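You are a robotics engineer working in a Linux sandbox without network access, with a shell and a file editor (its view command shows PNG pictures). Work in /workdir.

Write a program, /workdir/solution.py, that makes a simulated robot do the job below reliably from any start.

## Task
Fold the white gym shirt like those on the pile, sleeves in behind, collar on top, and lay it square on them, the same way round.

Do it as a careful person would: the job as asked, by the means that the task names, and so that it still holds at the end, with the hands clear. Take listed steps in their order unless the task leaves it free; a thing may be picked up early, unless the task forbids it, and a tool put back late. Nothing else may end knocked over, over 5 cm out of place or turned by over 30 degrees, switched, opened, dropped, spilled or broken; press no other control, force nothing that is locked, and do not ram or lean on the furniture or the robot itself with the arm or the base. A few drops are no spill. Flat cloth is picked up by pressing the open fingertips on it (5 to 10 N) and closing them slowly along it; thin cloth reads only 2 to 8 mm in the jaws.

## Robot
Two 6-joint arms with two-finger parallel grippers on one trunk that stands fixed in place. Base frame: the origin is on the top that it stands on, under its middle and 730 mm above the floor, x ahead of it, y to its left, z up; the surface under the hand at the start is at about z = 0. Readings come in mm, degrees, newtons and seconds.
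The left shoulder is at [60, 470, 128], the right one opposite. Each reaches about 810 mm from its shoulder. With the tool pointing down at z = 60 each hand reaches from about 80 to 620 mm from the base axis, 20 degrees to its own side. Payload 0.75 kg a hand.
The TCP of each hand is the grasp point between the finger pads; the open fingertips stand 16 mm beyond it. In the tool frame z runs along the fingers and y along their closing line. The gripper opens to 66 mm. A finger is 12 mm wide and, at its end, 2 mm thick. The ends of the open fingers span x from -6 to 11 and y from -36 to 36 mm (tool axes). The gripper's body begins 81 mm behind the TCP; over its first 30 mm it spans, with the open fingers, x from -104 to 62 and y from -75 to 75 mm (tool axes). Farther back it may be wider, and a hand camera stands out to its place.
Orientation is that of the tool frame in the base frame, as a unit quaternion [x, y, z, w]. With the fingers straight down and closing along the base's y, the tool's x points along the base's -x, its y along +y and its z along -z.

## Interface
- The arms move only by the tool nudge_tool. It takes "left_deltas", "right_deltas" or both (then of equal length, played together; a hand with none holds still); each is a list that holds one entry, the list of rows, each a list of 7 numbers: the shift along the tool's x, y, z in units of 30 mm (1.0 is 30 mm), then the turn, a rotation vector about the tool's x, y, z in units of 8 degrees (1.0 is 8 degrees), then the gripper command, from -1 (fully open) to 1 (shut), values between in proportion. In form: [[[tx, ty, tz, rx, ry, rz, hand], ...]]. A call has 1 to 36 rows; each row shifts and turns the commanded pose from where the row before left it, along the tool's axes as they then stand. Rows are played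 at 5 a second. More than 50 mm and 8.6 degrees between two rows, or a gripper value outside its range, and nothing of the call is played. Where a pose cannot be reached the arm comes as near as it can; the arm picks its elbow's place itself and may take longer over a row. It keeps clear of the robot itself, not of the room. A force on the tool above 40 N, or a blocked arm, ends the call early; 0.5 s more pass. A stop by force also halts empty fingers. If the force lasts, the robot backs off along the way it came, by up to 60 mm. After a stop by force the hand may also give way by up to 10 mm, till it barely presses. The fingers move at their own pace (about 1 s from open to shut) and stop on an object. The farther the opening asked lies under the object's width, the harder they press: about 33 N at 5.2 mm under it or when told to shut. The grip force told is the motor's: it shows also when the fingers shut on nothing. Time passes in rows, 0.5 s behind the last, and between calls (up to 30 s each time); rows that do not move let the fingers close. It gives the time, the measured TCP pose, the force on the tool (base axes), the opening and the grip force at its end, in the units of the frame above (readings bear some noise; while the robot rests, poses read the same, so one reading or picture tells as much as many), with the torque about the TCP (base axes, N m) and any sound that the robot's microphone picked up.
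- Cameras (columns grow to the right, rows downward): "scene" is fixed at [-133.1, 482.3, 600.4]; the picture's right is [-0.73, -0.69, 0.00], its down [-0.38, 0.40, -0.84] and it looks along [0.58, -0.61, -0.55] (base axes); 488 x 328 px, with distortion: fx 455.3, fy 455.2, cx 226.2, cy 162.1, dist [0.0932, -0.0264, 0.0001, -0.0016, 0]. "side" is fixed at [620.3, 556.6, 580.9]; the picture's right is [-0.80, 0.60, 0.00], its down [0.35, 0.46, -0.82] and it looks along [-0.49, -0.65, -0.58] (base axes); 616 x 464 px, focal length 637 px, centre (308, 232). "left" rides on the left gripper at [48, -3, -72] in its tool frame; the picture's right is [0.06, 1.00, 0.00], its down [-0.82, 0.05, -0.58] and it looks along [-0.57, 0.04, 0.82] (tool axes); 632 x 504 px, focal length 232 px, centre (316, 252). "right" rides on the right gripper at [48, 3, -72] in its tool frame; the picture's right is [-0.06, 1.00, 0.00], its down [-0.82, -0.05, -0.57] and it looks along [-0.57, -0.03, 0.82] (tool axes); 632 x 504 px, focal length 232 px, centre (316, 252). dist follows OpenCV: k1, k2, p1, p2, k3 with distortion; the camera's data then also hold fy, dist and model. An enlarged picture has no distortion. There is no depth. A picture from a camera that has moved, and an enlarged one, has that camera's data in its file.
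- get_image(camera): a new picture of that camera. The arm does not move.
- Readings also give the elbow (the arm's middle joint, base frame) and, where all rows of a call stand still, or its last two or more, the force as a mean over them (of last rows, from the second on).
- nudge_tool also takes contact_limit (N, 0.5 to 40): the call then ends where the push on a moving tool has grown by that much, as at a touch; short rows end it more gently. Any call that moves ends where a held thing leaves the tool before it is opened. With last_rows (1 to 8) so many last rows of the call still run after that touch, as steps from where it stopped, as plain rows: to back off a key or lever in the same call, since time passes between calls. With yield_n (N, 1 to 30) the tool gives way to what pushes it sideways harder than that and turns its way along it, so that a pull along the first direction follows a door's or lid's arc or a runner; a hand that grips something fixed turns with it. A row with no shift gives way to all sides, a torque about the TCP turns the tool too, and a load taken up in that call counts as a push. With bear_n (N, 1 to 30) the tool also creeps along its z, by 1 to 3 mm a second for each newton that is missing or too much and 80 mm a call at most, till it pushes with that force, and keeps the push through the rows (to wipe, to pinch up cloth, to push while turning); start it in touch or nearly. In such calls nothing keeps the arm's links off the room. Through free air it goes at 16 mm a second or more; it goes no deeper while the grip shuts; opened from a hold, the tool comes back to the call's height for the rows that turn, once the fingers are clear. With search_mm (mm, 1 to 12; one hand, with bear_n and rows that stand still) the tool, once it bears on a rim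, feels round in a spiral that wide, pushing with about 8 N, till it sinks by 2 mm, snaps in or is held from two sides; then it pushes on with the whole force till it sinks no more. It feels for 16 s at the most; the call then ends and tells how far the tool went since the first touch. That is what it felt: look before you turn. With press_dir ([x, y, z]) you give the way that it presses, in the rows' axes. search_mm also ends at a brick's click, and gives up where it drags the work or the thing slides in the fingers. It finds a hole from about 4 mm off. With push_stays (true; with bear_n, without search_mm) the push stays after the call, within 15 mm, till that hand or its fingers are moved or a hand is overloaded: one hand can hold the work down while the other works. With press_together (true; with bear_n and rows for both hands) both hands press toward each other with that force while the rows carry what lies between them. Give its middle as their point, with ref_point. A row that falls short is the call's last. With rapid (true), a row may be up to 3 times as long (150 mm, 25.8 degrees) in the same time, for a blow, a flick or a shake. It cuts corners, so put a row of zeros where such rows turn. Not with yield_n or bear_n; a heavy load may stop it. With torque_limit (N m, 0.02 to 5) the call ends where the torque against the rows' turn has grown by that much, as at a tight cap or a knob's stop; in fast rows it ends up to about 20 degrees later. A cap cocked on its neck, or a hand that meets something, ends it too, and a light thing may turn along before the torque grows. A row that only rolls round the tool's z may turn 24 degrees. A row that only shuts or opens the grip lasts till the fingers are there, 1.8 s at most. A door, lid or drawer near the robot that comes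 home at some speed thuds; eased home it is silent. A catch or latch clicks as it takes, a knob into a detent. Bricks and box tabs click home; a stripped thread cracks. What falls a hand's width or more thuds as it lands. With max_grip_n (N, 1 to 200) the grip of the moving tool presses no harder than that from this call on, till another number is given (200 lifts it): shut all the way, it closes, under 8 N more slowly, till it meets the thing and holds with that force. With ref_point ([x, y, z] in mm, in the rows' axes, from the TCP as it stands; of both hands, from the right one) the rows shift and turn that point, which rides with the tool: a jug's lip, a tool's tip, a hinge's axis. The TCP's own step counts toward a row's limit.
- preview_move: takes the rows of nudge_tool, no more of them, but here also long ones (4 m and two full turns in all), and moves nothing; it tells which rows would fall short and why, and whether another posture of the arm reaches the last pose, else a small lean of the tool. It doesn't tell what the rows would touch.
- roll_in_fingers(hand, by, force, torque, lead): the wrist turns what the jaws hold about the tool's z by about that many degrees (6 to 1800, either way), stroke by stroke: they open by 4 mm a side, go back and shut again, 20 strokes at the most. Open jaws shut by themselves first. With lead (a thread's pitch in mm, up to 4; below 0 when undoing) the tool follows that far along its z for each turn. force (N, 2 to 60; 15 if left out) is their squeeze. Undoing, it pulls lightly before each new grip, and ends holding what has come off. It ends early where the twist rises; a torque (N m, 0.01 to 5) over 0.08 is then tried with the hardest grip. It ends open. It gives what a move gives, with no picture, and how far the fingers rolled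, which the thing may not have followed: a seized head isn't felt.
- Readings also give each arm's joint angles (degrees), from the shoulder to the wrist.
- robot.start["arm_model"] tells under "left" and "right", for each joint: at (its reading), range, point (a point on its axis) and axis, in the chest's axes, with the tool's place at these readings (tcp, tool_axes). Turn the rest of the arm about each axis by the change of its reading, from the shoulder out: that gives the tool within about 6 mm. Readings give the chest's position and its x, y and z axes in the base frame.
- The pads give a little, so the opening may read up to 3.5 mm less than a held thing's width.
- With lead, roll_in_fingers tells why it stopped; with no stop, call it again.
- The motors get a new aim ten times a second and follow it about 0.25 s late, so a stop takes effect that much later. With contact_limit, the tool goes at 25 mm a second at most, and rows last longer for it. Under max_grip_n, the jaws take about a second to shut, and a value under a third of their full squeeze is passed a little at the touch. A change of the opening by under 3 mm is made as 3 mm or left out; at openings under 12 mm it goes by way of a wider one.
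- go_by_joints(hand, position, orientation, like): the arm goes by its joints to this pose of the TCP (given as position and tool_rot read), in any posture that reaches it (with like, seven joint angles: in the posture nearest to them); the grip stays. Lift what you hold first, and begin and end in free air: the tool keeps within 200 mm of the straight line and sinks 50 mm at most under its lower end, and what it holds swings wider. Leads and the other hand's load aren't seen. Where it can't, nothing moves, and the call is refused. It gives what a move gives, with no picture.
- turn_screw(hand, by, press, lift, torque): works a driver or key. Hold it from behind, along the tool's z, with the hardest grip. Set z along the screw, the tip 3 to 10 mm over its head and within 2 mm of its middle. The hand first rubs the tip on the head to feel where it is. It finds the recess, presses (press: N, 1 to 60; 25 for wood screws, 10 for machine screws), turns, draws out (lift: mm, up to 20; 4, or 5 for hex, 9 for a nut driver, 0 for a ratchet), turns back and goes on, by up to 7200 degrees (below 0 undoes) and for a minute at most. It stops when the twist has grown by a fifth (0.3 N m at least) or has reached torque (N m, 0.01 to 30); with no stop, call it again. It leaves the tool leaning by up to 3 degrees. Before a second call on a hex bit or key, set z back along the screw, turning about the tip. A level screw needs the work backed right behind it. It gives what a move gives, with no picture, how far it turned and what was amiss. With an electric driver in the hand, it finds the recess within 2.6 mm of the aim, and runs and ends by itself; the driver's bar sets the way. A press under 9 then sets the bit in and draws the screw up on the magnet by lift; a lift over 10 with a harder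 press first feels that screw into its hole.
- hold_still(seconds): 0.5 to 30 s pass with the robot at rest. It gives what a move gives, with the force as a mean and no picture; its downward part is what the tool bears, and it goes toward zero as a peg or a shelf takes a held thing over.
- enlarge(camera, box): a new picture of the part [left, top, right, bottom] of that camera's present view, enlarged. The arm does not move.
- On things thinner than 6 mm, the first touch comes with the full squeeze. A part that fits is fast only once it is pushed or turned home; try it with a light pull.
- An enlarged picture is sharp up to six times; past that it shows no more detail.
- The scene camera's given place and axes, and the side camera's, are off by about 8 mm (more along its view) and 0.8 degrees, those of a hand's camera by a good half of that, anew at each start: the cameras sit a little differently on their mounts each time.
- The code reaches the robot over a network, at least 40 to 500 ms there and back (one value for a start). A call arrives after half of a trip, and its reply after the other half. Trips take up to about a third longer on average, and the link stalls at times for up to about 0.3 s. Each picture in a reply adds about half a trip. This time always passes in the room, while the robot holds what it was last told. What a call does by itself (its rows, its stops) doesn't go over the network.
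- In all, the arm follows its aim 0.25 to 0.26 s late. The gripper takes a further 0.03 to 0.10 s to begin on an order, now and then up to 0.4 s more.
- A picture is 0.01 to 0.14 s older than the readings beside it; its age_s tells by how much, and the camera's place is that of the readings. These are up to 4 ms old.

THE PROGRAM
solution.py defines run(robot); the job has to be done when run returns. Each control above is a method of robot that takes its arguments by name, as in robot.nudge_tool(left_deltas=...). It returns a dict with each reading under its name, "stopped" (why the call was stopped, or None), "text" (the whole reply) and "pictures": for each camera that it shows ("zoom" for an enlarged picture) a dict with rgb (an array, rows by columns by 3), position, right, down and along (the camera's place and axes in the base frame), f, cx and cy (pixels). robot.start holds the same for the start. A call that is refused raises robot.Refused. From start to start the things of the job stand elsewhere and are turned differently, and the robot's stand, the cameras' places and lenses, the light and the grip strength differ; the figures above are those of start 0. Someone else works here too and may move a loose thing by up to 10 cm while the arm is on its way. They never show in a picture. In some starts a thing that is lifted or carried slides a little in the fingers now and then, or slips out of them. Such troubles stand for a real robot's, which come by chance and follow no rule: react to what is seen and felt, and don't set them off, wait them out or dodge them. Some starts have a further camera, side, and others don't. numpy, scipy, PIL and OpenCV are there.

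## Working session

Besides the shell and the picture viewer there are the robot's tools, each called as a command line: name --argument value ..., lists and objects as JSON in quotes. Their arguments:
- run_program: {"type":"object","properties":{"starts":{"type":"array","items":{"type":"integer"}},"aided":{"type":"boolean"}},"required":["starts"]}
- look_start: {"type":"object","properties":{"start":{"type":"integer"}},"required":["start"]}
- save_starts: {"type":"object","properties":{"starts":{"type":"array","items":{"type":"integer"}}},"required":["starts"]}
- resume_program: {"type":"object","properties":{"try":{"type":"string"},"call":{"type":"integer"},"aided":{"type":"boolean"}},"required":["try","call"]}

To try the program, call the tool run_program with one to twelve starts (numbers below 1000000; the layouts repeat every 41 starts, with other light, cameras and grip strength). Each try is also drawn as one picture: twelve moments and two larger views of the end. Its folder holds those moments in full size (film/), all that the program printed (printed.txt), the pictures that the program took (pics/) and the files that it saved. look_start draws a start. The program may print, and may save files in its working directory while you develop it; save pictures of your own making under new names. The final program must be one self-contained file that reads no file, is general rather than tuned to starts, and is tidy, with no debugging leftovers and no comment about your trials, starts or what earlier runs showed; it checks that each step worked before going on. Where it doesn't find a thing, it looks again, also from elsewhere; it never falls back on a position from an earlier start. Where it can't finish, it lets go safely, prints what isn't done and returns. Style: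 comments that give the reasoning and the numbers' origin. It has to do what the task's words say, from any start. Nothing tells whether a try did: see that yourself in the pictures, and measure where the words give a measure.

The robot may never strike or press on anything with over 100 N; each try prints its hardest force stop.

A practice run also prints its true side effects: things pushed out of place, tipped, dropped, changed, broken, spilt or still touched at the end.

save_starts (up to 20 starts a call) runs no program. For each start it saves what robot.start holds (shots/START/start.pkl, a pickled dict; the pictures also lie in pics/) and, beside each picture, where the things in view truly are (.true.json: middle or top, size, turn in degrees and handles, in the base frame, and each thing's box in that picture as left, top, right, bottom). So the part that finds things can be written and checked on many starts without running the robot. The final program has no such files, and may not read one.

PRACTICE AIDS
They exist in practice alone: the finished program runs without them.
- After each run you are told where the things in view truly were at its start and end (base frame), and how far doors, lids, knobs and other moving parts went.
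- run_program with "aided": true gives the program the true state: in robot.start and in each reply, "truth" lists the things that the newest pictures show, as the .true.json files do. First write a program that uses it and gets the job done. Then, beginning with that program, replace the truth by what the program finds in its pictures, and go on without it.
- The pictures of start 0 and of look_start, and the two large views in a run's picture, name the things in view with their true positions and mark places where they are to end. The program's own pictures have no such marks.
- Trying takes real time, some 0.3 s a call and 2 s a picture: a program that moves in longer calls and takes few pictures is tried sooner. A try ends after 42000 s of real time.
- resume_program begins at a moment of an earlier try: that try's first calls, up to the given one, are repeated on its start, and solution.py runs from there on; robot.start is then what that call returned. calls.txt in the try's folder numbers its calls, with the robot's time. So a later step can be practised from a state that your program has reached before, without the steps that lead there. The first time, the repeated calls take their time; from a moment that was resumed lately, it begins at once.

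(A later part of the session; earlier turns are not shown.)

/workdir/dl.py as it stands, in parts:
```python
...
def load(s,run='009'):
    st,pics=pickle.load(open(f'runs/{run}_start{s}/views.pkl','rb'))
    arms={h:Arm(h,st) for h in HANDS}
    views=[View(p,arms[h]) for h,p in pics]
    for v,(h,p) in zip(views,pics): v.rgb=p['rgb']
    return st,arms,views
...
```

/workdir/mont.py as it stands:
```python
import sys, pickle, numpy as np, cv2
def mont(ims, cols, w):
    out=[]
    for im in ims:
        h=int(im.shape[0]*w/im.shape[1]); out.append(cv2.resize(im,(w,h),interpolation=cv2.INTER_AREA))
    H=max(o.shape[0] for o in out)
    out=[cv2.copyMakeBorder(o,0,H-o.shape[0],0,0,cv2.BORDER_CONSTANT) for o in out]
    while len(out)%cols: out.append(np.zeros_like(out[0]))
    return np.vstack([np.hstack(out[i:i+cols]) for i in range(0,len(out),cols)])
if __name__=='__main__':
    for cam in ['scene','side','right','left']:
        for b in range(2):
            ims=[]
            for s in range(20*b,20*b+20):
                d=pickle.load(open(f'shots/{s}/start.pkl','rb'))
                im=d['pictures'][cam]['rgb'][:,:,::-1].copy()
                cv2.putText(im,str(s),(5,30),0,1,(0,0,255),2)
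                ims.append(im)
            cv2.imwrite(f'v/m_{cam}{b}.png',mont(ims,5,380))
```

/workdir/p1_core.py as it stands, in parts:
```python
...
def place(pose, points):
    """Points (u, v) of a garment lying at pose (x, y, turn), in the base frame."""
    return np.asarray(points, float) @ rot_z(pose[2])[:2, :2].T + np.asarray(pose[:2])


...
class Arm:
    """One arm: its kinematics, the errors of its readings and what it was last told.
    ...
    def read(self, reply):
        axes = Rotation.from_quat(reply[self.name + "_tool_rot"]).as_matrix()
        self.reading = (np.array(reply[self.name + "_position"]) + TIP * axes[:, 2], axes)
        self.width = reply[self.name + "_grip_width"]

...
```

```bash
cd /workdir && cat p4_job.py && cat dev.py build.py variants.py
```

```text
# ---------------------------------------------------------------- the job

P = dict(bite=20, jaws=28, comp=1.0, roll=35, rise=1.0, slack=0.08, slack2=0.0, low=14, allow=6, tipbite=30, tipu=11,
         hbite=20, hrise=0.75, hroll=25, hlow=26, hallow=10, pin=28, pout=14, proll=30, over=20, stop=99)

# Fingertips, yaw and lean for the first pictures: they cover the table from several sides, and
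# move every joint enough to tell its error.
SURVEY = [{"left": ((230, 260, 330), -30, 12), "right": ((250, -320, 330), 0, 0)},
          {"left": ((380, 330, 280), -90, 10), "right": ((330, -230, 320), -80, 0)},
          {"left": ((320, 300, 320), 50, 5), "right": ((300, -350, 300), 60, 8)},
          {"left": ((400, 330, 250), -20, 10), "right": ((230, -130, 330), 30, 15)},
          {"left": ((190, 350, 220), -60, 0), "right": ((380, -60, 200), 90, 12)},
          {"left": ((330, 170, 170), -10, 5), "right": ((260, -140, 190), 30, 10)}]

HOVER = 10.0            # pressing begins this far over the cloth, which covers the arm's errors
PRESS_ROWS = 5          # at 16 mm/s the hand closes that gap within these rows
PINCH_N, DRAG_N = 6.0, 3.0
FOLD_Z = 4.0            # height of a fold's rounded edge


class Job:
    def __init__(self, robot):
        self.robot, self.rig = robot, Rig(robot)
        self.arms = self.rig.arms
        self.sides, self.end = [None, None], (0.0, 0.0)

    # ------------------------------------------------------------ looking

    def snap(self, hands):
        return [View(self.robot.get_image(camera=h)["pictures"][h], self.arms[h]) for h in hands]

    def survey(self):
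        views = []
        for stop in SURVEY:
            self.rig.travel({h: (np.array(tip, float), tool(yaw, lean), OPEN) for h, (tip, yaw, lean) in stop.items()})
            views += self.snap(HANDS)
        found = survey_shirt(views)
        if found is None:
            raise Trouble("no open shirt is seen")
        self.pose, self.half = found
        self.table = Table(views, [arm.shoulder for arm in self.arms.values()])
        shirt = ndimage.binary_dilation(plan_mask(place(self.pose, self.outline())), iterations=2)
        found = find_pile(views, self.half, self.arms["right"].shoulder[:2], 600, without=shirt | ~self.table.top)
        if found is None:
            raise Trouble("no pile is seen")
        self.pile, self.size = found
        self.table.set_pile(place(self.pile, pile_outline(self.half, *self.size)))
        print('survey', self.pose, self.pile, self.size, self.half.T)

    def outline(self):
        return folded_outline(self.half, self.sides, self.end)

    def middle(self):
        outline = self.outline()
        return place(self.pose, (outline.min(0) + outline.max(0)) / 2)

    def measure(self, views, loose):
        """Fits the shirt's pose and folds to the views; the folds named in loose may be well off."""
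        folded = [k for k in (0, 1) if self.sides[k] is not None]

        def unpack(values):
            return [values[5 + 2 * k:][:2] if k in folded else None for k in (0, 1)], values[3:5]

        guess = np.concatenate([self.pose, self.end] + [(0, 0) if s is None else s for s in self.sides])
        spread = np.repeat([30.0, 10.0] + [20.0 if name in loose else 3.0 for name in ("end", 0, 1)], [2, 1, 2, 2, 2])
        values, borne = fit_outline(views, lambda p: place(p, folded_outline(self.half, *unpack(p))), guess, spread,
                                    FOLD_Z if folded else CLOTH_Z, (25, 16, 10, 6, 5))
        print('measure', guess, '->', values, 'borne %.2f' % borne)
        if borne < 0.5:
            return False
        self.pose = values[:3]
        self.sides, self.end = unpack(values)
        return True

    def look(self, first=None, loose=()):
        """Finds the shirt anew: where it should be, else round about, else from other sides."""
        views = []
        for swing in (0, 25, -25):
            self.rig.travel({"left": view_step(self.arms["left"], self.middle(), -swing),
                             "right": view_step(self.arms["right"], self.middle(), swing)}, first=first)
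            first = None
            views += self.snap(HANDS)
            if self.measure(views, loose):
                return
            expected = self.pose
            self.pose, _ = search(views, self.outline(), FOLD_Z, self.pose[2] + np.arange(-40, 41, 5),
                                  self.middle(), 160, self.table.height > 0)
            if self.measure(views, loose):
                return
            self.pose = expected
        raise Trouble("the shirt does not lie as it should")

    # ------------------------------------------------------------ handling

    def slide(self, turn, needs, spots):
        """Drags the shirt flat over the table to where the next fold is in reach."""
        goal = plan_spot(self.table, self.outline(), turn, needs)
        path = plan_path(self.table, self.outline(), self.pose, goal)
        contacts = plan_contacts(self.arms, path, spots)
        print('slide', self.pose, '->', goal, contacts, len(path))
        tracks = {}
        for hand, arm in self.arms.items():
            steps = drag_track(arm, path, contacts[hand], 20.0)
            lift = backed(steps[0], HOVER + 4)[0] - steps[0][0]
            tracks[hand] = [(tip + lift, axes, opening) for tip, axes, opening in steps]
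        self.rig.travel({h: backed(track[0], 25) for h, track in tracks.items()})
        self.rig.play({h: line(self.rig.step(h), track[0], 2) for h, track in tracks.items()})
        self.rig.play({h: track[:1] * PRESS_ROWS + track[1:] for h, track in tracks.items()}, bear_n=DRAG_N)
        self.pose = goal
        self.look({h: line(self.rig.step(h), backed(self.rig.step(h), 40), 2) for h in HANDS})

    def pinch(self, grips, axes, outward, jaws, thick=0.0):
        """Pinches up the cloth just outside the grips (points of the shirt); tells whether all hold.

        The inner finger stands still at the grip while the outer one sweeps the edge up to it,
        for a finger that moved on the cloth would pull the whole shirt along."""
        def steps(hand):
            across = axes[hand][:, 1] * np.sign(axes[hand][:2, 1] @ heading(outward))
            tip = at_height(place(self.pose, grips[hand]), CLOTH_Z + thick)
            return (backed((tip + across * jaws / 2, axes[hand], jaws), HOVER),
                    backed((tip + across * jaws / 2 * (1 - P['comp']), axes[hand], 0.0), HOVER))

        self.rig.travel({h: backed(steps(h)[0], ABOVE - HOVER) for h in grips})
        for h, view in zip(grips, self.snap(grips)):
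            v, b = fit_outline([view], lambda p: place(p, self.outline()), self.pose, np.array([8.0, 8, 1]), FOLD_Z, (10, 6, 4))
            print('   hover', h, place(v, grips[h]) - place(self.pose, grips[h]), '%.2f' % b)
        self.rig.play({h: line(self.rig.step(h), steps(h)[0], 4) for h in grips})
        self.rig.play({h: [steps(h)[0]] * PRESS_ROWS + line(*steps(h), 4) + [steps(h)[1]] * 3 for h in grips},
                      bear_n=PINCH_N)
        self.snap(grips)
        return all(self.arms[h].width > 0.8 for h in grips)

    def release(self, hands, opening=26.0):
        """Tracks that open the jaws and draw the fingers out from the cloth."""
        tracks = {}
        for hand in hands:
            opened = (*self.rig.step(hand)[:2], opening)
            tracks[hand] = [opened] + line(opened, backed(opened, 45), 3)
        return tracks

    def fold(self, grips, outward, spans, rise, roll, low, jaws, rows, thick=0.0):
        """Turns an edge over with both hands. outward is the bearing from the fold to that edge."""
        def track(hand, axes, roll, rows):
            return fold_track(place(self.pose, grips[hand]), axes, outward, spans[hand], rise * spans[hand] / 2,
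                              roll, low, rows)

        ways = plan_hands(self.arms, self.table, outward, roll, track)
        tracks = {h: track(h, *ways[h], rows) for h in HANDS}
        axes = {h: ways[h][0] for h in HANDS}
        for h, t in tracks.items():
            print('fold', h, t[0][0], t[-1][0], 'yaw %.0f lean %.0f roll %.0f' % (wrap(bearing(-axes[h][:2, 0]) - outward), np.degrees(np.arccos(-axes[h][2, 2])), ways[h][1]),
                  'slack %.0f head %.0f' % (min(self.arms[h].slack(*s[:2]) for s in t), min(self.table.headroom(*s[:2]) for s in t)),
                  'gap %.0f' % min(map(hand_gap, *tracks.values())))
        if not self.pinch(grips, axes, outward, jaws, thick):
            print('NO HOLD')
        self.rig.play({h: steps[1:rows // 2 + 1] for h, steps in tracks.items()})
        self.peek()
        self.rig.play({h: steps[rows // 2 + 1:] for h, steps in tracks.items()})
        self.peek(HANDS)
        return self.release(HANDS)

    def peek(self, more=()):
        for camera in ('scene', 'side', *more):
            if camera in self.robot.start['pictures']:
                self.robot.get_image(camera=camera)

    # ------------------------------------------------------------ the steps

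    def side_grips(self, k):
        sign = (1, -1)[k]
        return {"left": (self.half[CUFF_HIGH] - (P['tipu'], P['tipbite'])) * (1, sign),
                "right": (self.half[HEM] + (16, -P['bite'])) * (1, sign)}

    def fold_sides(self):
        width = self.size[1] + 4
        left, right = (self.arms[h].shoulder for h in HANDS)
        needs = [(self.side_grips(k)[h], self.arms[h].shoulder, 240, 560) for k in (0, 1) for h in HANDS]
        top, wide = self.half[NAPE, 0], self.half[HEM, 1]
        spots = np.stack(np.meshgrid(np.linspace(40, top - 45, 11), np.linspace(35 - wide, wide - 35, 9)), -1)
        self.slide(90, needs, spots.reshape(-1, 2))
        for k in (1, 0):
            other = self.sides[1 - k]
            aim = np.full(2, width / 2) if other is None else width / 2 + (width / 2 - other) / 2
            grips = self.side_grips(k)
            spans = {h: 2 * (abs(g[1]) - np.interp(g[0], (0, top), aim)) - P['allow'] for h, g in grips.items()}
            first = self.fold(grips, self.pose[2] + (90, -90)[k], spans, P['rise'], P['roll'], P['low'], P['jaws'], 14)
            self.sides[k] = aim
            self.look(first, [k])
            self.peek()

    def fold_hem(self):
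        top = self.half[COLLAR_TIP, 0]
        end = top - self.size[0] - 10
        grips = {"right": np.array([P['hbite'], self.sides[0][0] - 18]), "left": np.array([P['hbite'], 18 - self.sides[1][0]])}
        needs = [(g, self.arms[h].shoulder, 240, 610) for h, g in grips.items()]
        needs += [((top, g[1]), np.zeros(2), 190, 999) for g in grips.values()]
        needs += [((end, 0), self.arms["right"].shoulder, 240, 580)]
        self.slide(175, needs, np.c_[np.r_[np.linspace(35, 135, 5), top - 45], np.zeros(6)])
        spans = {h: 2 * (end - g[0]) - P['hallow'] for h, g in grips.items()}
        first = self.fold(grips, self.pose[2] + 180, spans, P['hrise'], P['hroll'], P['hlow'], P['jaws'], 20, 4.0)
        self.end = (end, end)
        self.look(first, ["end"])
        self.peek()

    def carry(self):
        arm = self.arms["right"]
        top, end = self.half[COLLAR_TIP, 0], np.mean(self.end)
        centre = (np.interp(end, (0, top), self.sides[0]) - np.interp(end, (0, top), self.sides[1])) / 2
        grip = np.array([end + P['pin'], centre])
        length = top - end
        start = at_height(place(self.pose, grip), CLOTH_Z)
        lean = np.clip((np.linalg.norm(start[:2] - arm.shoulder[:2]) - UPRIGHT_REACH) / 3.0, 0, 25)
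        axes = tool(self.pose[2] - 90, lean)
        print('carry', start, lean)
        self.pinch({"right": grip}, {"right": axes}, self.pose[2] + 180, P['pin'] + P['pout'], 14.0)
        hang = length + PILE_TOP + 20
        up = at_height(place(self.pose, (end + 0.6 * length, centre)), hang)
        up[:2] += 60 * heading(bearing(arm.shoulder - up))
        self.rig.play({"right": line(self.rig.step("right"), (up, axes, 0.0), 12),
                       "left": line(self.rig.step("left"), self.rig.step("left"), 12)})
        self.peek(HANDS)
        laid = tool(self.pile[2] + 90, lean)
        far = at_height(place(self.pile, (self.size[0] / 2 + P['over'], 0)), hang)
        near = at_height(place(self.pile, (-self.size[0] / 2 + 15, 0)), PILE_TOP + 14)

        def easiest(tip, rolls):
            return min((tipped(laid, self.pile[2], r) for r in rolls),
                       key=lambda a: strain(arm, self.table, [(tip, a), backed((tip, a, 0), 45)]))

        a = (far, easiest(far, (0, 10, 20, 30, 40)), 0.0)
        b = (far - 45 * UP, a[1], 0.0)
        c = (near, easiest(near, np.arange(P['proll'], -11, -10)), 0.0)
        print('lay', [(s[0], '%.0f' % arm.slack(*s[:2]), s[1][:, 2].round(2) * 100) for s in (a, b, c)])
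        rows = rows_needed(self.rig.step("right"), a, 25)
        self.rig.play({"right": line(self.rig.step("right"), a, rows),
                       "left": line(self.rig.step("left"), view_step(self.arms["left"], self.pile[:2], 0, 220), rows)})
        self.peek(HANDS)
        self.rig.play({"right": line(a, b, 3) + line(b, c, 16)})
        self.peek(HANDS)
        self.rig.travel({"right": view_step(arm, self.pile[:2], 0, 300)}, first=self.release(["right"], 45.0))
        self.peek(HANDS)
        for yaw in (80, -60):
            self.rig.travel({"right": (at_height(self.pile[:2] - 60 * heading(yaw), 230), tool(yaw), OPEN),
                             "left": (np.array([300., 300, 250]), tool(-45), OPEN)})
            self.snap(["right"])


def run(robot):
    job = Job(robot)
    robot.job = job
    try:
        job.survey()
        job.fold_sides()
        if P['stop'] > 1:
            job.fold_hem()
        if P['stop'] > 2:
            job.carry()
    except Trouble as trouble:
        print("Not done:", trouble)

# ---------------------------------------------------------------- DEV ONLY
import pickle, time, contextlib, traceback
np.set_printoptions(precision=1, suppress=True, linewidth=200)
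class Spy:
    def __init__(s, robot):
        s._r = robot; s.start = robot.start; s.Refused = robot.Refused; s.n = 0; s.pics = []; s.t = 0; s.w0 = time.time(); s.truth = robot.start.get('truth')
    def __getattr__(s, name):
        if name == 'job': raise AttributeError
        def call(**kw):
            w = time.time(); r = getattr(s._r, name)(**kw); s.n += 1
            if r.get('truth'): s.truth = r['truth']
            if name in ('get_image', 'enlarge'):
                p = next(iter(r['pictures'].values())); j = getattr(s, 'job', None)
                s.pics.append((s.n, kw['camera'], dict(p, rgb=cv2.imencode('.png', p['rgb'])[1]), {k: np.copy(getattr(j, k)) if k != 'sides' else list(j.sides) for k in ('pose', 'sides', 'end', 'pile', 'size', 'half') if hasattr(j, k)}, [t for t in s.truth or [] if 'neck' in t]))
                t = s.pics[-1][-1]
                print('  #%d pic %s' % (s.n, kw['camera']), *([np.array(t[0]['own_corners']).round().astype(int).tolist(), t[0]['neck'], t[0].get('top_z')] if t and kw['camera'] == 'right' else [])); return r
            hs = [h for h in HANDS if h + '_deltas' in kw]
            print('  #%d %s rows=%d %s t=%.1f (+%.1f) wall=%.0f' % (s.n, name, len(kw[hs[0] + '_deltas'][0]) if hs else 0,
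                  {k: v for k, v in kw.items() if 'deltas' not in k}, r.get('t', 0), r.get('t', 0) - s.t, time.time() - s.w0),
                  *[l for l in r['text'].split('\n') if not l.startswith(('left', 'right', 'chest', 't:'))])
            s.t = r.get('t', s.t); s.last = r
            return r
        return call
_call0 = Rig._call
def _call(self, told, options):
    ok = _call0(self, told, options); r = self.robot.last
    for h in told:
        a = self.arms[h]
        print('      %s tip %s err %s rot %s F %s w %.1f' % (h[0], a.pose[0], a.reading[0] - told[h][-1][0], turn_vector(a.reading[1] @ told[h][-1][1].T), np.array(r[h + '_ft_force']), a.width))
    return ok
Rig._call = _call
_run = run
def run(robot):
    with open('log.txt', 'w', buffering=1) as f, contextlib.redirect_stdout(f):
        spy = Spy(robot)
        try: _run(spy)
        except Exception: traceback.print_exc(file=f)
        pickle.dump((robot.start, {h: a.errors for h, a in spy.job.arms.items()}, spy.pics), open('views.pkl', 'wb'))
        print('END t=%.0f wall=%.0f' % (spy.t, time.time() - spy.w0))
# usage: build.py  -> solution.py = parts + dev + variants from variants.py
import pickle
ns={}; exec(open('variants.py').read(),ns)
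keys={}
for s,v in ns['VAR'].items():
    d=pickle.load(open(f'shots/{s}/start.pkl','rb')); keys[(d['left_position'][0],d['right_position'][1])]=v
src=''.join(open(f).read() for f in ('p1_core.py','p2_vision.py','p3_plan.py','p4_job.py','dev.py'))
src+=f'''
VAR={keys!r}
_run2=run
def run(robot):
    P.update({ns.get('ALL',{})!r}); P.update(VAR.get((robot.start['left_position'][0],robot.start['right_position'][1]),{{}})); print(VAR.get((robot.start['left_position'][0],robot.start['right_position'][1])))
    _run2(robot)
'''
open('solution.py','w').write(src); print(list(ns['VAR']))
VAR={0:{}, 1:dict(comp=0.), 2:dict(bite=32,jaws=24,tipbite=42,hbite=32), 4:dict(roll=0,hroll=0,proll=0), 5:dict(bite=12,jaws=24,tipbite=22,hbite=12,pin=20),
 7:dict(rise=0.7,hrise=0.55,pin=40), 8:dict(slack=0.,hrise=0.95,over=50), 9:dict(slack2=0.1,pin=45,pout=-8), 13:dict(roll=45,low=18,pin=35,pout=25),
 15:dict(bite=28,jaws=40,tipbite=36,hbite=28), 19:dict(allow=0,low=22,hlow=36), 20:dict(tipu=30,tipbite=40,over=0)}
```

```bash
cd /workdir && cat sv.py && cat runs/010_start2/log.txt | cut -c1-220 | tail -70
```

```text
# sv.py run start 'n1,n2,..' cols width [crop]   -> v/show.png by call number; start may be a list a+b
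import sys,pickle,cv2,numpy as np
from mont import mont
run=sys.argv[1]; ims=[]
for s in sys.argv[2].split('+'):
    st,err,pics=pickle.load(open(f'runs/{run}_start{s}/views.pkl','rb'))
    sel=sys.argv[3].split(',')
    for q in sel:
        if q[0] in 'lrsc' and not q[0].isdigit():
            cam={'l':'left','r':'right','s':'side','c':'scene'}[q[0]]; L=[p for p in pics if p[1]==cam]
            got=eval('L[%s]'%q[1:]) if ':' in q else [L[int(q[1:])]] if -len(L)<=int(q[1:])<len(L) else []
        else: got=[p for p in pics if p[0]==int(q)]
        for n,cam,p,_,_ in got:
            im=cv2.imdecode(p['rgb'],1)[...,::-1].copy()
            if len(sys.argv)>6 and cam in('left','right'): x0,y0,x1,y1=map(int,sys.argv[6].split(',')); im=im[y0:y1,x0:x1].copy()
            cv2.putText(im,f'{s}:{n}{cam[0]}',(3,18),0,0.6,(0,0,255),2); ims.append(im)
cv2.imwrite('v/show.png',mont(ims,int(sys.argv[4]),int(sys.argv[5])))
      l tip [576.8 108.3   5.4] err [ 6.7 -5.8 -9.8] rot [-1.1 -0.4  0.7] F [10.9 -5.8  8.3] w 1.8
  #76 pic right [[573, 139, 6], [492, -160, 2], [145, -88, 2], [245, 33, 25]] [169.0, 43.0, 2.0] 36.0
  #77 pic left
NO HOLD
  #78 nudge_tool rows=10 {} t=120.8 (+4.0) wall=2249
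      l tip [383.3 121.4 137. ] err [ -3.2  -0.2 -15.4] rot [ 0.5  1.1 -0.1] F [ 6.  -4.3  0.2] w 1.8
      r tip [ 366.7 -128.2  137.3] err [ -5.5   2.  -15.3] rot [-1.   0.9  0.1] F [5.5 6.2 0.3] w 0.0
  #79 pic scene
  #80 pic side
  #81 nudge_tool rows=10 {} t=124.6 (+3.8) wall=2346
      l tip [205.5 127.6  38.4] err [ 3.3 -4.2 12.1] rot [-1.7 -1.9  0.8] F [-0.6 -0.6  1.9] w 1.8
      r tip [ 188.7 -115.6   40.3] err [ 0.7  3.8 14.2] rot [ 1.7 -1.4 -0.6] F [-0.1  1.4  2.6] w 0.0
  #82 pic scene
  #83 pic side
  #84 pic left
  #85 pic right [[224, 127, 36], [424, 0, 25], [145, -88, 2], [245, 32, 26]] [169.0, 43.0, 2.0] 50.0
  #86 nudge_tool rows=11 {} t=130.1 (+5.5) wall=2427
      l tip [179.2 187.7 243.1] err [-4.8  2.  -7.3] rot [ 1.  -1.3 -0.1] F [-0.8 -1.  -2.9] w 65.8
      r tip [ 183.7 -164.3  243.6] err [-3.5 -0.7 -6.6] rot [-1.  -0.7  0.3] F [-0.9  1.  -3.5] w 66.0
  #87 pic left
  #88 pic right [[227, 115, 23], [426, 1, 23], [145, -88, 2], [245, 32, 26]] [169.0, 43.0, 2.0] 49.0
measure [597.2  10.2 176.7 221.6 221.6 166.  123.7 110.9 105.4] -> [600.7   8.5 175.9 219.7 189.  165.  129.8 108.  106. ] borne 0.58
  #89 pic scene
  #90 pic side
carry [367.4   4.    2. ] 3.2919102508201754
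  #91 nudge_tool rows=9 {} t=134.9 (+4.8) wall=2441
      r tip [385.8   2.6  96.1] err [-2.4  3.7 15.4] rot [ 1.3 -1.1 -0.2] F [2.  2.7 2.7] w 42.0
  #92 pic right [[227, 115, 23], [426, 1, 23], [145, -88, 2], [245, 32, 26]] [169.0, 43.0, 2.0] 49.0
   hover right [ 4.  -2.5] 0.06
  #93 nudge_tool rows=4 {} t=137.2 (+2.3) wall=2450
      r tip [387.3   4.6  37.7] err [-1.1  2.5 11.9] rot [ 1.1 -0.9  0.1] F [0.4 1.9 2.3] w 42.0
  #94 nudge_tool rows=12 {'bear_n': 6.0} t=140.5 (+3.3) wall=2503
      r tip [374.4   5.4   5.3] err [  7.3   1.9 -20.6] rot [ 0.9 -0.8 -0.1] F [7.2 7.2 8.6] w 6.8
  #95 pic right [[225, 110, 24], [415, 3, 21], [145, -88, 2], [245, 31, 26]] [169.0, 43.0, 2.0] 46.0
  #96 nudge_tool rows=12 {} t=144.4 (+3.9) wall=2561
      r tip [216.  -44.8 303. ] err [-9.5 -1.3 -7.2] rot [-0.2 -0.2  0.2] F [-0.9 -1.9 -0.8] w 4.2
      l tip [179.2 187.9 247.9] err [-4.   1.8 -1.3] rot [-0.2 -0.9  0.2] F [ 0.9 -2.   0.6] w 65.8
  #97 pic scene
  #98 pic side
  #99 pic left
  #100 pic right [[135, -55, 134], [248, -49, 298], [210, -120, 45], [191, 1, 4]] [172.0, -17.0, 18.0] 321.0
lay [(array([ 346.1, -273.7,  310.1]), '17', array([   0.,    6., -100.])), (array([ 346.1, -273.7,  265.1]), '27', array([   0.,    6., -100.])), (array([ 120.3, -268. ,   56. ]), '15', array([ 50.,   4., -86.]))]
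  #101 nudge_tool rows=11 {} t=149.5 (+5.1) wall=2625
      r tip [ 348.2 -272.7  303.2] err [ 2.2  1.1 -6.9] rot [ 0.3  1.  -0.5] F [6.3 3.5 3.6] w 4.2
      l tip [174.8 -81.3 226.6] err [-1.9  3.2  6.4] rot [-0.5 -0.9  0.1] F [-2.3  9.3 -4.6] w 65.8
  #102 pic scene
  #103 pic side
  #104 pic left
  #105 pic right [[265, -269, 132], [381, -275, 298], [334, -332, 43], [364, -165, 4]] [303.0, -181.0, 43.0] 321.0
  #106 nudge_tool rows=19 {} t=156.1 (+6.6) wall=2750
      r tip [ 121.2 -263.1   62.2] err [1.  4.8 6.1] rot [ 1.4 -0.7 -0.2] F [0.8 0.8 3.8] w 4.0
  #107 pic scene
  #108 pic side
  #109 pic left
  #110 pic right [[252, -273, 43], [147, -267, 89], [331, -350, 1], [364, -166, 2]] [302.0, -189.0, 43.0] 110.0
  #111 nudge_tool rows=12 {} t=161.9 (+5.8) wall=2847
      r tip [ 176.  -317.7  293.1] err [-3.  0. -7.] rot [-0.5 -0.2  0.3] F [ 0.2  1.2 -3.2] w 66.0
  #112 pic scene
  #113 pic side
  #114 pic left
  #115 pic right [[252, -273, 43], [153, -267, 89], [331, -350, 1], [364, -166, 3]] [302.0, -189.0, 43.0] 107.0
  #116 nudge_tool rows=11 {} t=166.9 (+5.0) wall=2859
      r tip [ 204.  -329.   231.5] err [-1.3  0.5  1.5] rot [ 0.3  0.2 -0.2] F [3.6 2.5 3.1] w 66.0
      l tip [299.9 297.3 250.3] err [-0.1 -2.7  0.4] rot [-0.7 -0.4 -0.2] F [ 4.1 -1.7  2.7] w 65.8
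  #117 pic right [[252, -273, 43], [153, -267, 89], [331, -350, 1], [364, -166, 3]] [302.0, -189.0, 43.0] 107.0
  #118 nudge_tool rows=20 {} t=172.3 (+5.4) wall=2868
      r tip [ 182.6 -223.4  232. ] err [-3.2 -4.9  2. ] rot [ 0.6 -0.4  0. ] F [-2.3 -4.1 -4.3] w 66.0
      l tip [298.7 300.4 249.8] err [-1.3  0.3 -0.1] rot [-0.5  0.1 -0. ] F [ 2.2 -1.5  0.9] w 65.8
  #119 pic right [[252, -273, 43], [153, -267, 89], [331, -350, 1], [364, -166, 3]] [302.0, -189.0, 43.0] 107.0
END t=172 wall=2870
```

```bash
cd /workdir && python3 sv.py 010 2+8+9 'c-4,c-3,c-2,c-1,r-1' 5 380
```

```text
(no output)
```

View /workdir/v/show.png

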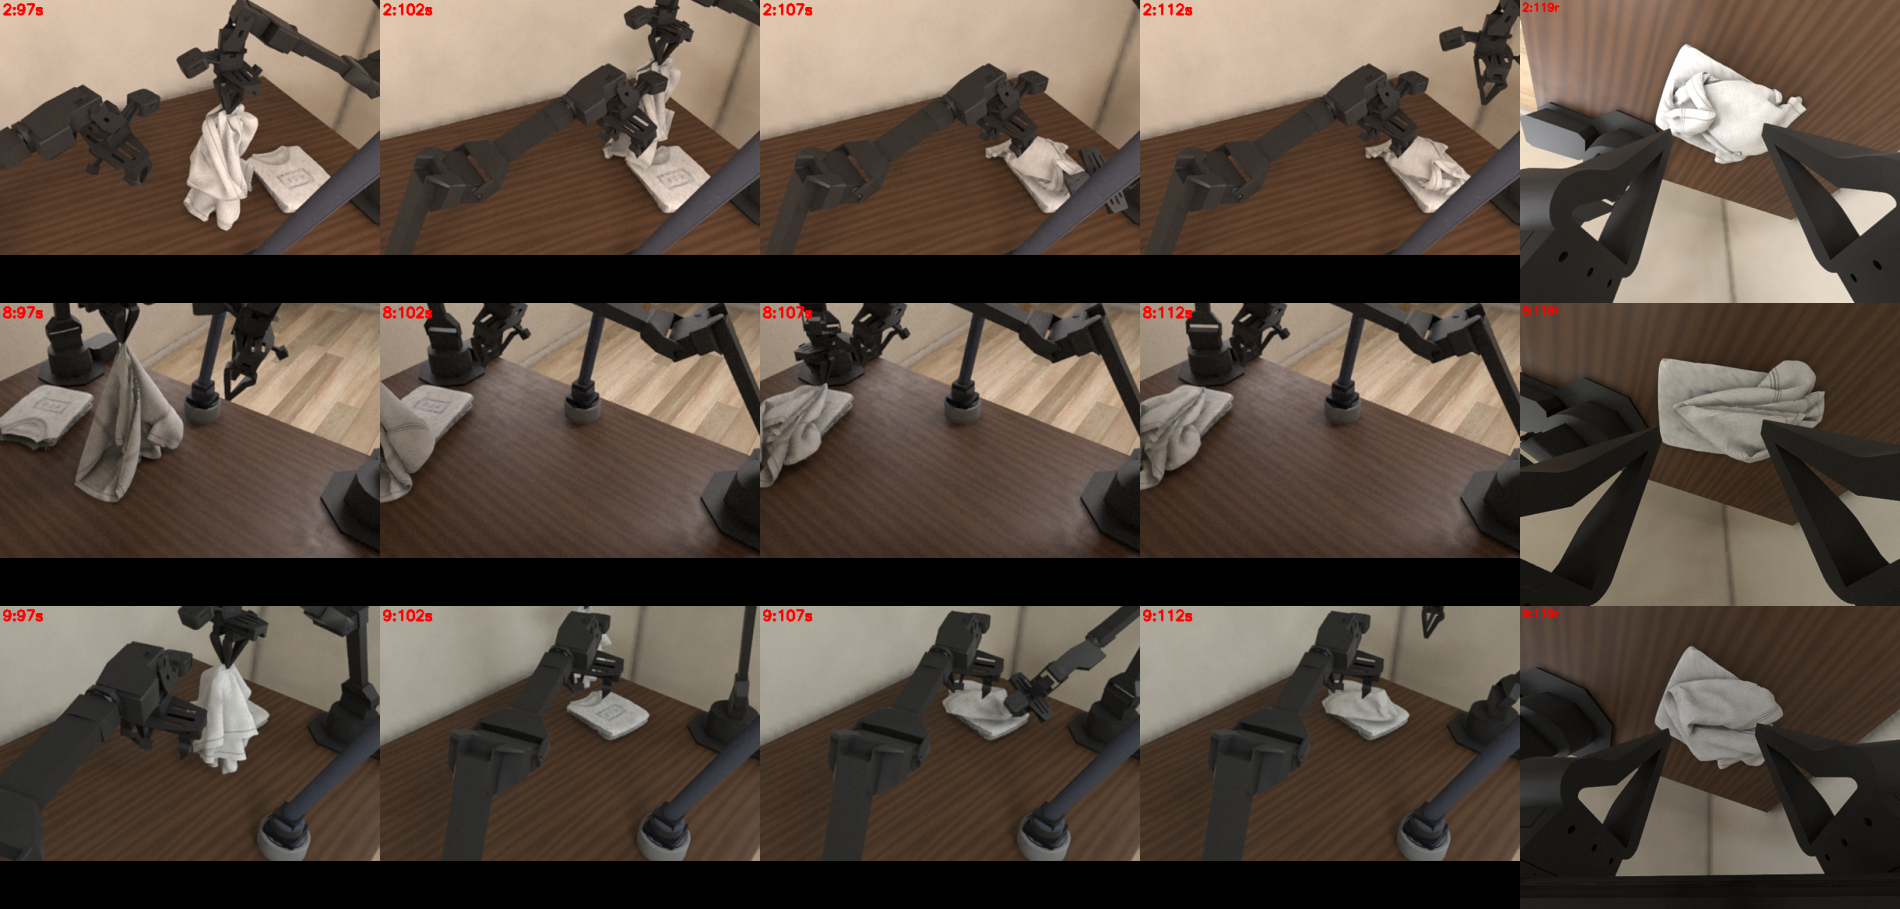

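```bash
cd /workdir && cat mock.py && cat > geo6.py <<'E'
import json,glob,numpy as np
rows=[]
for s in range(41):
    T=None
    for f in glob.glob(f'shots/{s}/pics/*.true.json'):
        d=json.load(open(f)); d=d if isinstance(d,list) else d.get('things',d)
        if s==0 and T is None: print(json.dumps(d)[:1500])
        T=d
    if T is None: continue
E
python3 geo6.py; ls shots/0 shots/0/pics
```

```text
# kinematic dry run of the job on surveyed layouts
import sys,pickle,time,io,contextlib
exec(''.join(open(f).read() for f in ('p1_core.py','p2_vision.py','p3_plan.py','p4_job.py')))
np.set_printoptions(precision=0,suppress=True,linewidth=200)
SV=pickle.load(open('v/survey.pkl','rb'))
import glob,json
for n in range(40):
    if n in SV: continue
    th={}
    for f in glob.glob(f'shots/{n}/pics/*.true.json'):
        for t in json.load(open(f))['things']: th[(t['name'],tuple(t['centre']))]=t
    t=[t for t in th.values() if 'neck' in t][0]; oc=np.array(t['own_corners'])[:,:2]; o=(oc[0]+oc[1])/2
    p=max((t for t in th.values() if t['name'].startswith('folded')),key=lambda t:t['centre'][2]); bk=[t for t in th.values() if 'basket' in t['name']][0]['centre']
    top=plan_mask(np.array([(-60,-560),(735,-560),(735,660),(-60,660.)])); fx=np.where(top,0,600.)
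    fx[plan_mask(np.array([(-100,-55),(100,-55),(100,55),(-100,55.)])+bk[:2])]=80; fx[np.linalg.norm(PLAN_POINTS,axis=2)<55]=600
    for y in (470,-470): fx[np.linalg.norm(PLAN_POINTS-(60,y),axis=2)<110]=80
    SV[n]=(np.r_[o,bearing((oc[2]+oc[3])/2-o)],T_SHIRT,np.r_[p['centre'][:2],p['yaw']+90],np.array([221,180.]),fx,top,None)
class Bot:
    def __init__(s,st):
        s.start=dict(st); s.p={h:(np.array(st[h+'_position'],float),Rotation.from_quat(st[h+'_tool_rot']).as_matrix()) for h in HANDS}; s.t=0; s.arms={h:Arm(h,st) for h in HANDS}; s.job=None
    def nudge_tool(s,**kw):
        rows={h:kw[h+'_deltas'][0] for h in HANDS if h+'_deltas' in kw}; n=len(next(iter(rows.values()))); assert n<=36 and all(len(r)==n for r in rows.values())
        sl={h:99 for h in HANDS}; gap=999; hg=999; head=999; post=999
        for k in range(n):
            for h,r in rows.items():
                r=np.array(r[k]); assert np.linalg.norm(r[:3])*30<=50 and np.linalg.norm(r[3:6])*8<=8.6,(h,k,r)
                p,R=s.p[h]; s.p[h]=(p+R@r[:3]*30,R@cv2.Rodrigues(np.radians(r[3:6]*8))[0])
            T={h:(s.p[h][0]+16*s.p[h][1][:,2],s.p[h][1]) for h in HANDS}
            for h in rows:
                sl[h]=min(sl[h],s.arms[h].slack(*T[h]))
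                if hasattr(s.job,'table'): head=min(head,s.job.table.headroom(*T[h]))
                post=min(post,np.linalg.norm(s.arms[h].spine(T[h])[:,:2],axis=1).min())
            gap=min(gap,np.linalg.norm(s.arms['left'].spine(T['left'])[:,None]-s.arms['right'].spine(T['right']),axis=2).min()); hg=min(hg,hand_gap(T['left'],T['right']))
        s.t+=n*.2+.8
        bad=min(sl.values())<0 or gap<170 or hg<0 or head<10 or post<110
        if bad or V: print('   %s call rows %d slack %.0f %.0f gap %.0f handgap %.0f head %.0f post %.0f t=%.0f'%('!!' if bad else '  ',n,sl['left'],sl['right'],gap,hg,head,post,s.t))
        if 'bear_n' in kw:
            for h in rows: p,R=s.p[h]; s.p[h]=(p+R[:,2]*(p[2]+16*R[2,2]-2)/-R[2,2],R)
        o={'stopped':None,'text':''}
        for h in HANDS: o.update({h+'_position':s.p[h][0],h+'_tool_rot':Rotation.from_matrix(s.p[h][1]).as_quat(),h+'_grip_width':3.})
        return o
def survey(self):
    for stop in SURVEY: self.rig.travel({h: (np.array(tip, float), tool(yaw, lean), OPEN) for h, (tip, yaw, lean) in stop.items()})
    self.pose,self.half,self.pile,self.size,fixed,top,_=SV[s]
    self.table=Table.__new__(Table); self.table.fixed=fixed; self.table.top=top; self.table.set_pile(place(self.pile, pile_outline(self.half, *self.size)))
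Job.survey=survey; Job.snap=lambda self,h:[]; Job.measure=lambda *a:True; Job.peek=lambda *a:None
_pp=plan_path
def plan_path(table,polygon,a,b):
    p=_pp(table,polygon,a,b); print('   room',np.array([table.room(place(q,along_outline(polygon,10))).min() for q in p])[::2]); return p
V=len(sys.argv)>2
for s in (map(int,sys.argv[1].split(',')) if len(sys.argv)>1 else range(40)):
    print('==',s); b=Bot(pickle.load(open(f'shots/{s}/start.pkl','rb'))); t=time.process_time(); run(b); print('cpu %.1f sim %.0f'%(time.process_time()-t,b.t))
[{"name": "white gym shirt", "centre": [366.0, 122.0, 2.0], "corners": [[478.0, 376.0, 3.0], [133.0, 286.0, 2.0], [137.0, -47.0, 2.0], [484.0, -129.0, 3.0]], "top_z": 8.0, "own_corners": [[137.0, -47.0, 2.0], [133.0, 286.0, 2.0], [478.0, 376.0, 3.0], [484.0, -129.0, 3.0]], "lies_open": 1.0, "neck": [569.0, 125.0, 2.0], "box": [57, 278, 501, 464]}, {"name": "peg basket", "centre": [362.0, 520.0, 35.0], "size": [110.0, 200.0, 70.0], "yaw": -90.0, "tilt": 0, "foot_top_z": [0.0, 70.0]}, {"name": "folded gym shirt", "centre": [324.0, -340.0, 31.0], "size": [189.0, 229.0, 21.0], "yaw": -93.0, "tilt": 0, "foot_top_z": [21.0, 42.0], "box": [49, 158, 203, 241]}, {"name": "folded gym shirt", "centre": [334.0, -351.0, 10.0], "size": [189.0, 229.0, 21.0], "yaw": -95.0, "tilt": 0, "foot_top_z": [-2.0, 22.0], "box": [48, 204, 199, 251]}]
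shots/0:
pics
start.pkl

shots/0/pics:
000_left.json
000_left.png
000_left.true.json
000_right.json
000_right.png
000_right.true.json
000_scene.json
000_scene.png
000_scene.true.json
000_side.json
000_side.png
000_side.true.json
```

```bash
cd /workdir && cat > geo6.py <<'E'
import json,glob,numpy as np,pickle
exec(open('p1_core.py').read())
st=pickle.load(open('shots/0/start.pkl','rb')); a=Arm('left',st); print(a.shoulder,a.upper,a.fore,a.hand,a.ranges)
out=[]
for n in range(40):
    th={}
    for f in glob.glob(f'shots/{n}/pics/*.true.json'):
        for t in json.load(open(f))['things']: th[(t['name'],tuple(t['centre']))]=t
    p=max((t for t in th.values() if t['name'].startswith('folded')),key=lambda t:t['centre'][2])
    pose=np.r_[p['centre'][:2],p['yaw']+90]
    d=[np.linalg.norm(place(pose,(u,75))-(60,470)) for u in (115,0,-100)]
    e=[np.linalg.norm(place(pose,(u,-75))-(60,-470)) for u in (115,0,-100)]
    out.append((round(d[0]),n,pose.round().tolist(),np.round(d).tolist(),np.round(e).tolist()))
for o in sorted(out): print(*o[1:])
E
python3 geo6.py
```

```text
[ 60.2 470.  128.2] 305.8811860837472 299.9468286213408 215.71026513426895 [[-175.         175.       ]
 [ -92.7735409   81.2264591]
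 [  -9.2264591  166.7735409]
 [-175.         175.       ]
 [-105.         126.       ]
 [-175.         175.       ]]
34 [211.0, -167.0, 22.0] [572.0, 581.0, 606.0] [398.0, 294.0, 214.0]
36 [210.0, -239.0, 28.0] [627.0, 653.0, 690.0] [361.0, 248.0, 153.0]
14 [246.0, -242.0, 23.0] [653.0, 662.0, 685.0] [380.0, 268.0, 172.0]
28 [211.0, -249.0, 13.0] [667.0, 660.0, 669.0] [329.0, 224.0, 144.0]
12 [259.0, -235.0, 8.0] [685.0, 658.0, 651.0] [368.0, 264.0, 184.0]
11 [178.0, -245.0, -4.0] [691.0, 652.0, 634.0] [268.0, 188.0, 158.0]
37 [191.0, -239.0, -8.0] [699.0, 650.0, 622.0] [273.0, 198.0, 172.0]
32 [168.0, -194.0, -30.0] [701.0, 616.0, 552.0] [229.0, 223.0, 262.0]
17 [139.0, -260.0, -8.0] [702.0, 662.0, 642.0] [218.0, 152.0, 153.0]
16 [279.0, -260.0, 13.0] [705.0, 687.0, 687.0] [384.0, 273.0, 180.0]
2 [218.0, -269.0, -2.0] [723.0, 683.0, 663.0] [297.0, 200.0, 141.0]
19 [211.0, -263.0, -14.0] [743.0, 682.0, 640.0] [267.0, 189.0, 162.0]
8 [275.0, -315.0, 17.0] [744.0, 739.0, 749.0] [366.0, 251.0, 151.0]
10 [238.0, -241.0, -19.0] [746.0, 671.0, 617.0] [289.0, 220.0, 200.0]
15 [331.0, -289.0, 16.0] [748.0, 731.0, 731.0] [426.0, 311.0, 212.0]
33 [288.0, -297.0, 9.0] [751.0, 726.0, 718.0] [372.0, 259.0, 164.0]
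21 [298.0, -245.0, -10.0] [755.0, 689.0, 642.0] [363.0, 271.0, 211.0]
4 [276.0, -285.0, -8.0] [775.0, 717.0, 679.0] [333.0, 233.0, 164.0]
38 [287.0, -295.0, -5.0] [782.0, 729.0, 695.0] [347.0, 242.0, 163.0]
20 [274.0, -377.0, 11.0] [814.0, 799.0, 799.0] [344.0, 229.0, 130.0]
39 [321.0, -321.0, -2.0] [814.0, 763.0, 731.0] [380.0, 269.0, 176.0]
9 [370.0, -293.0, -6.0] [823.0, 758.0, 712.0] [426.0, 319.0, 232.0]
0 [324.0, -340.0, -3.0] [834.0, 782.0, 749.0] [378.0, 266.0, 171.0]
22 [310.0, -362.0, 2.0] [836.0, 796.0, 775.0] [369.0, 255.0, 156.0]
27 [315.0, -386.0, 10.0] [841.0, 819.0, 812.0] [382.0, 268.0, 170.0]
31 [396.0, -267.0, -18.0] [843.0, 756.0, 688.0] [433.0, 339.0, 272.0]
18 [363.0, -354.0, 4.0] [848.0, 806.0, 782.0] [426.0, 311.0, 211.0]
35 [386.0, -349.0, 7.0] [848.0, 809.0, 787.0] [453.0, 338.0, 238.0]
29 [401.0, -396.0, 28.0] [850.0, 856.0, 874.0] [482.0, 376.0, 291.0]
7 [291.0, -322.0, -25.0] [855.0, 770.0, 703.0] [305.0, 215.0, 164.0]
23 [322.0, -308.0, -28.0] [863.0, 771.0, 697.0] [331.0, 246.0, 199.0]
5 [331.0, -371.0, -6.0] [872.0, 816.0, 777.0] [378.0, 264.0, 167.0]
13 [295.0, -388.0, -8.0] [877.0, 821.0, 784.0] [339.0, 225.0, 127.0]
24 [435.0, -301.0, -12.0] [880.0, 800.0, 737.0] [477.0, 372.0, 286.0]
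1 [399.0, -407.0, 15.0] [886.0, 866.0, 860.0] [470.0, 359.0, 264.0]
6 [395.0, -409.0, 14.0] [889.0, 866.0, 859.0] [465.0, 353.0, 259.0]
26 [398.0, -356.0, -9.0] [899.0, 829.0, 778.0] [440.0, 329.0, 234.0]
25 [321.0, -415.0, -18.0] [936.0, 862.0, 805.0] [351.0, 238.0, 143.0]
3 [328.0, -445.0, -8.0] [942.0, 886.0, 846.0] [377.0, 262.0, 162.0]
30 [337.0, -442.0, -22.0] [977.0, 896.0, 833.0] [365.0, 252.0, 156.0]
```

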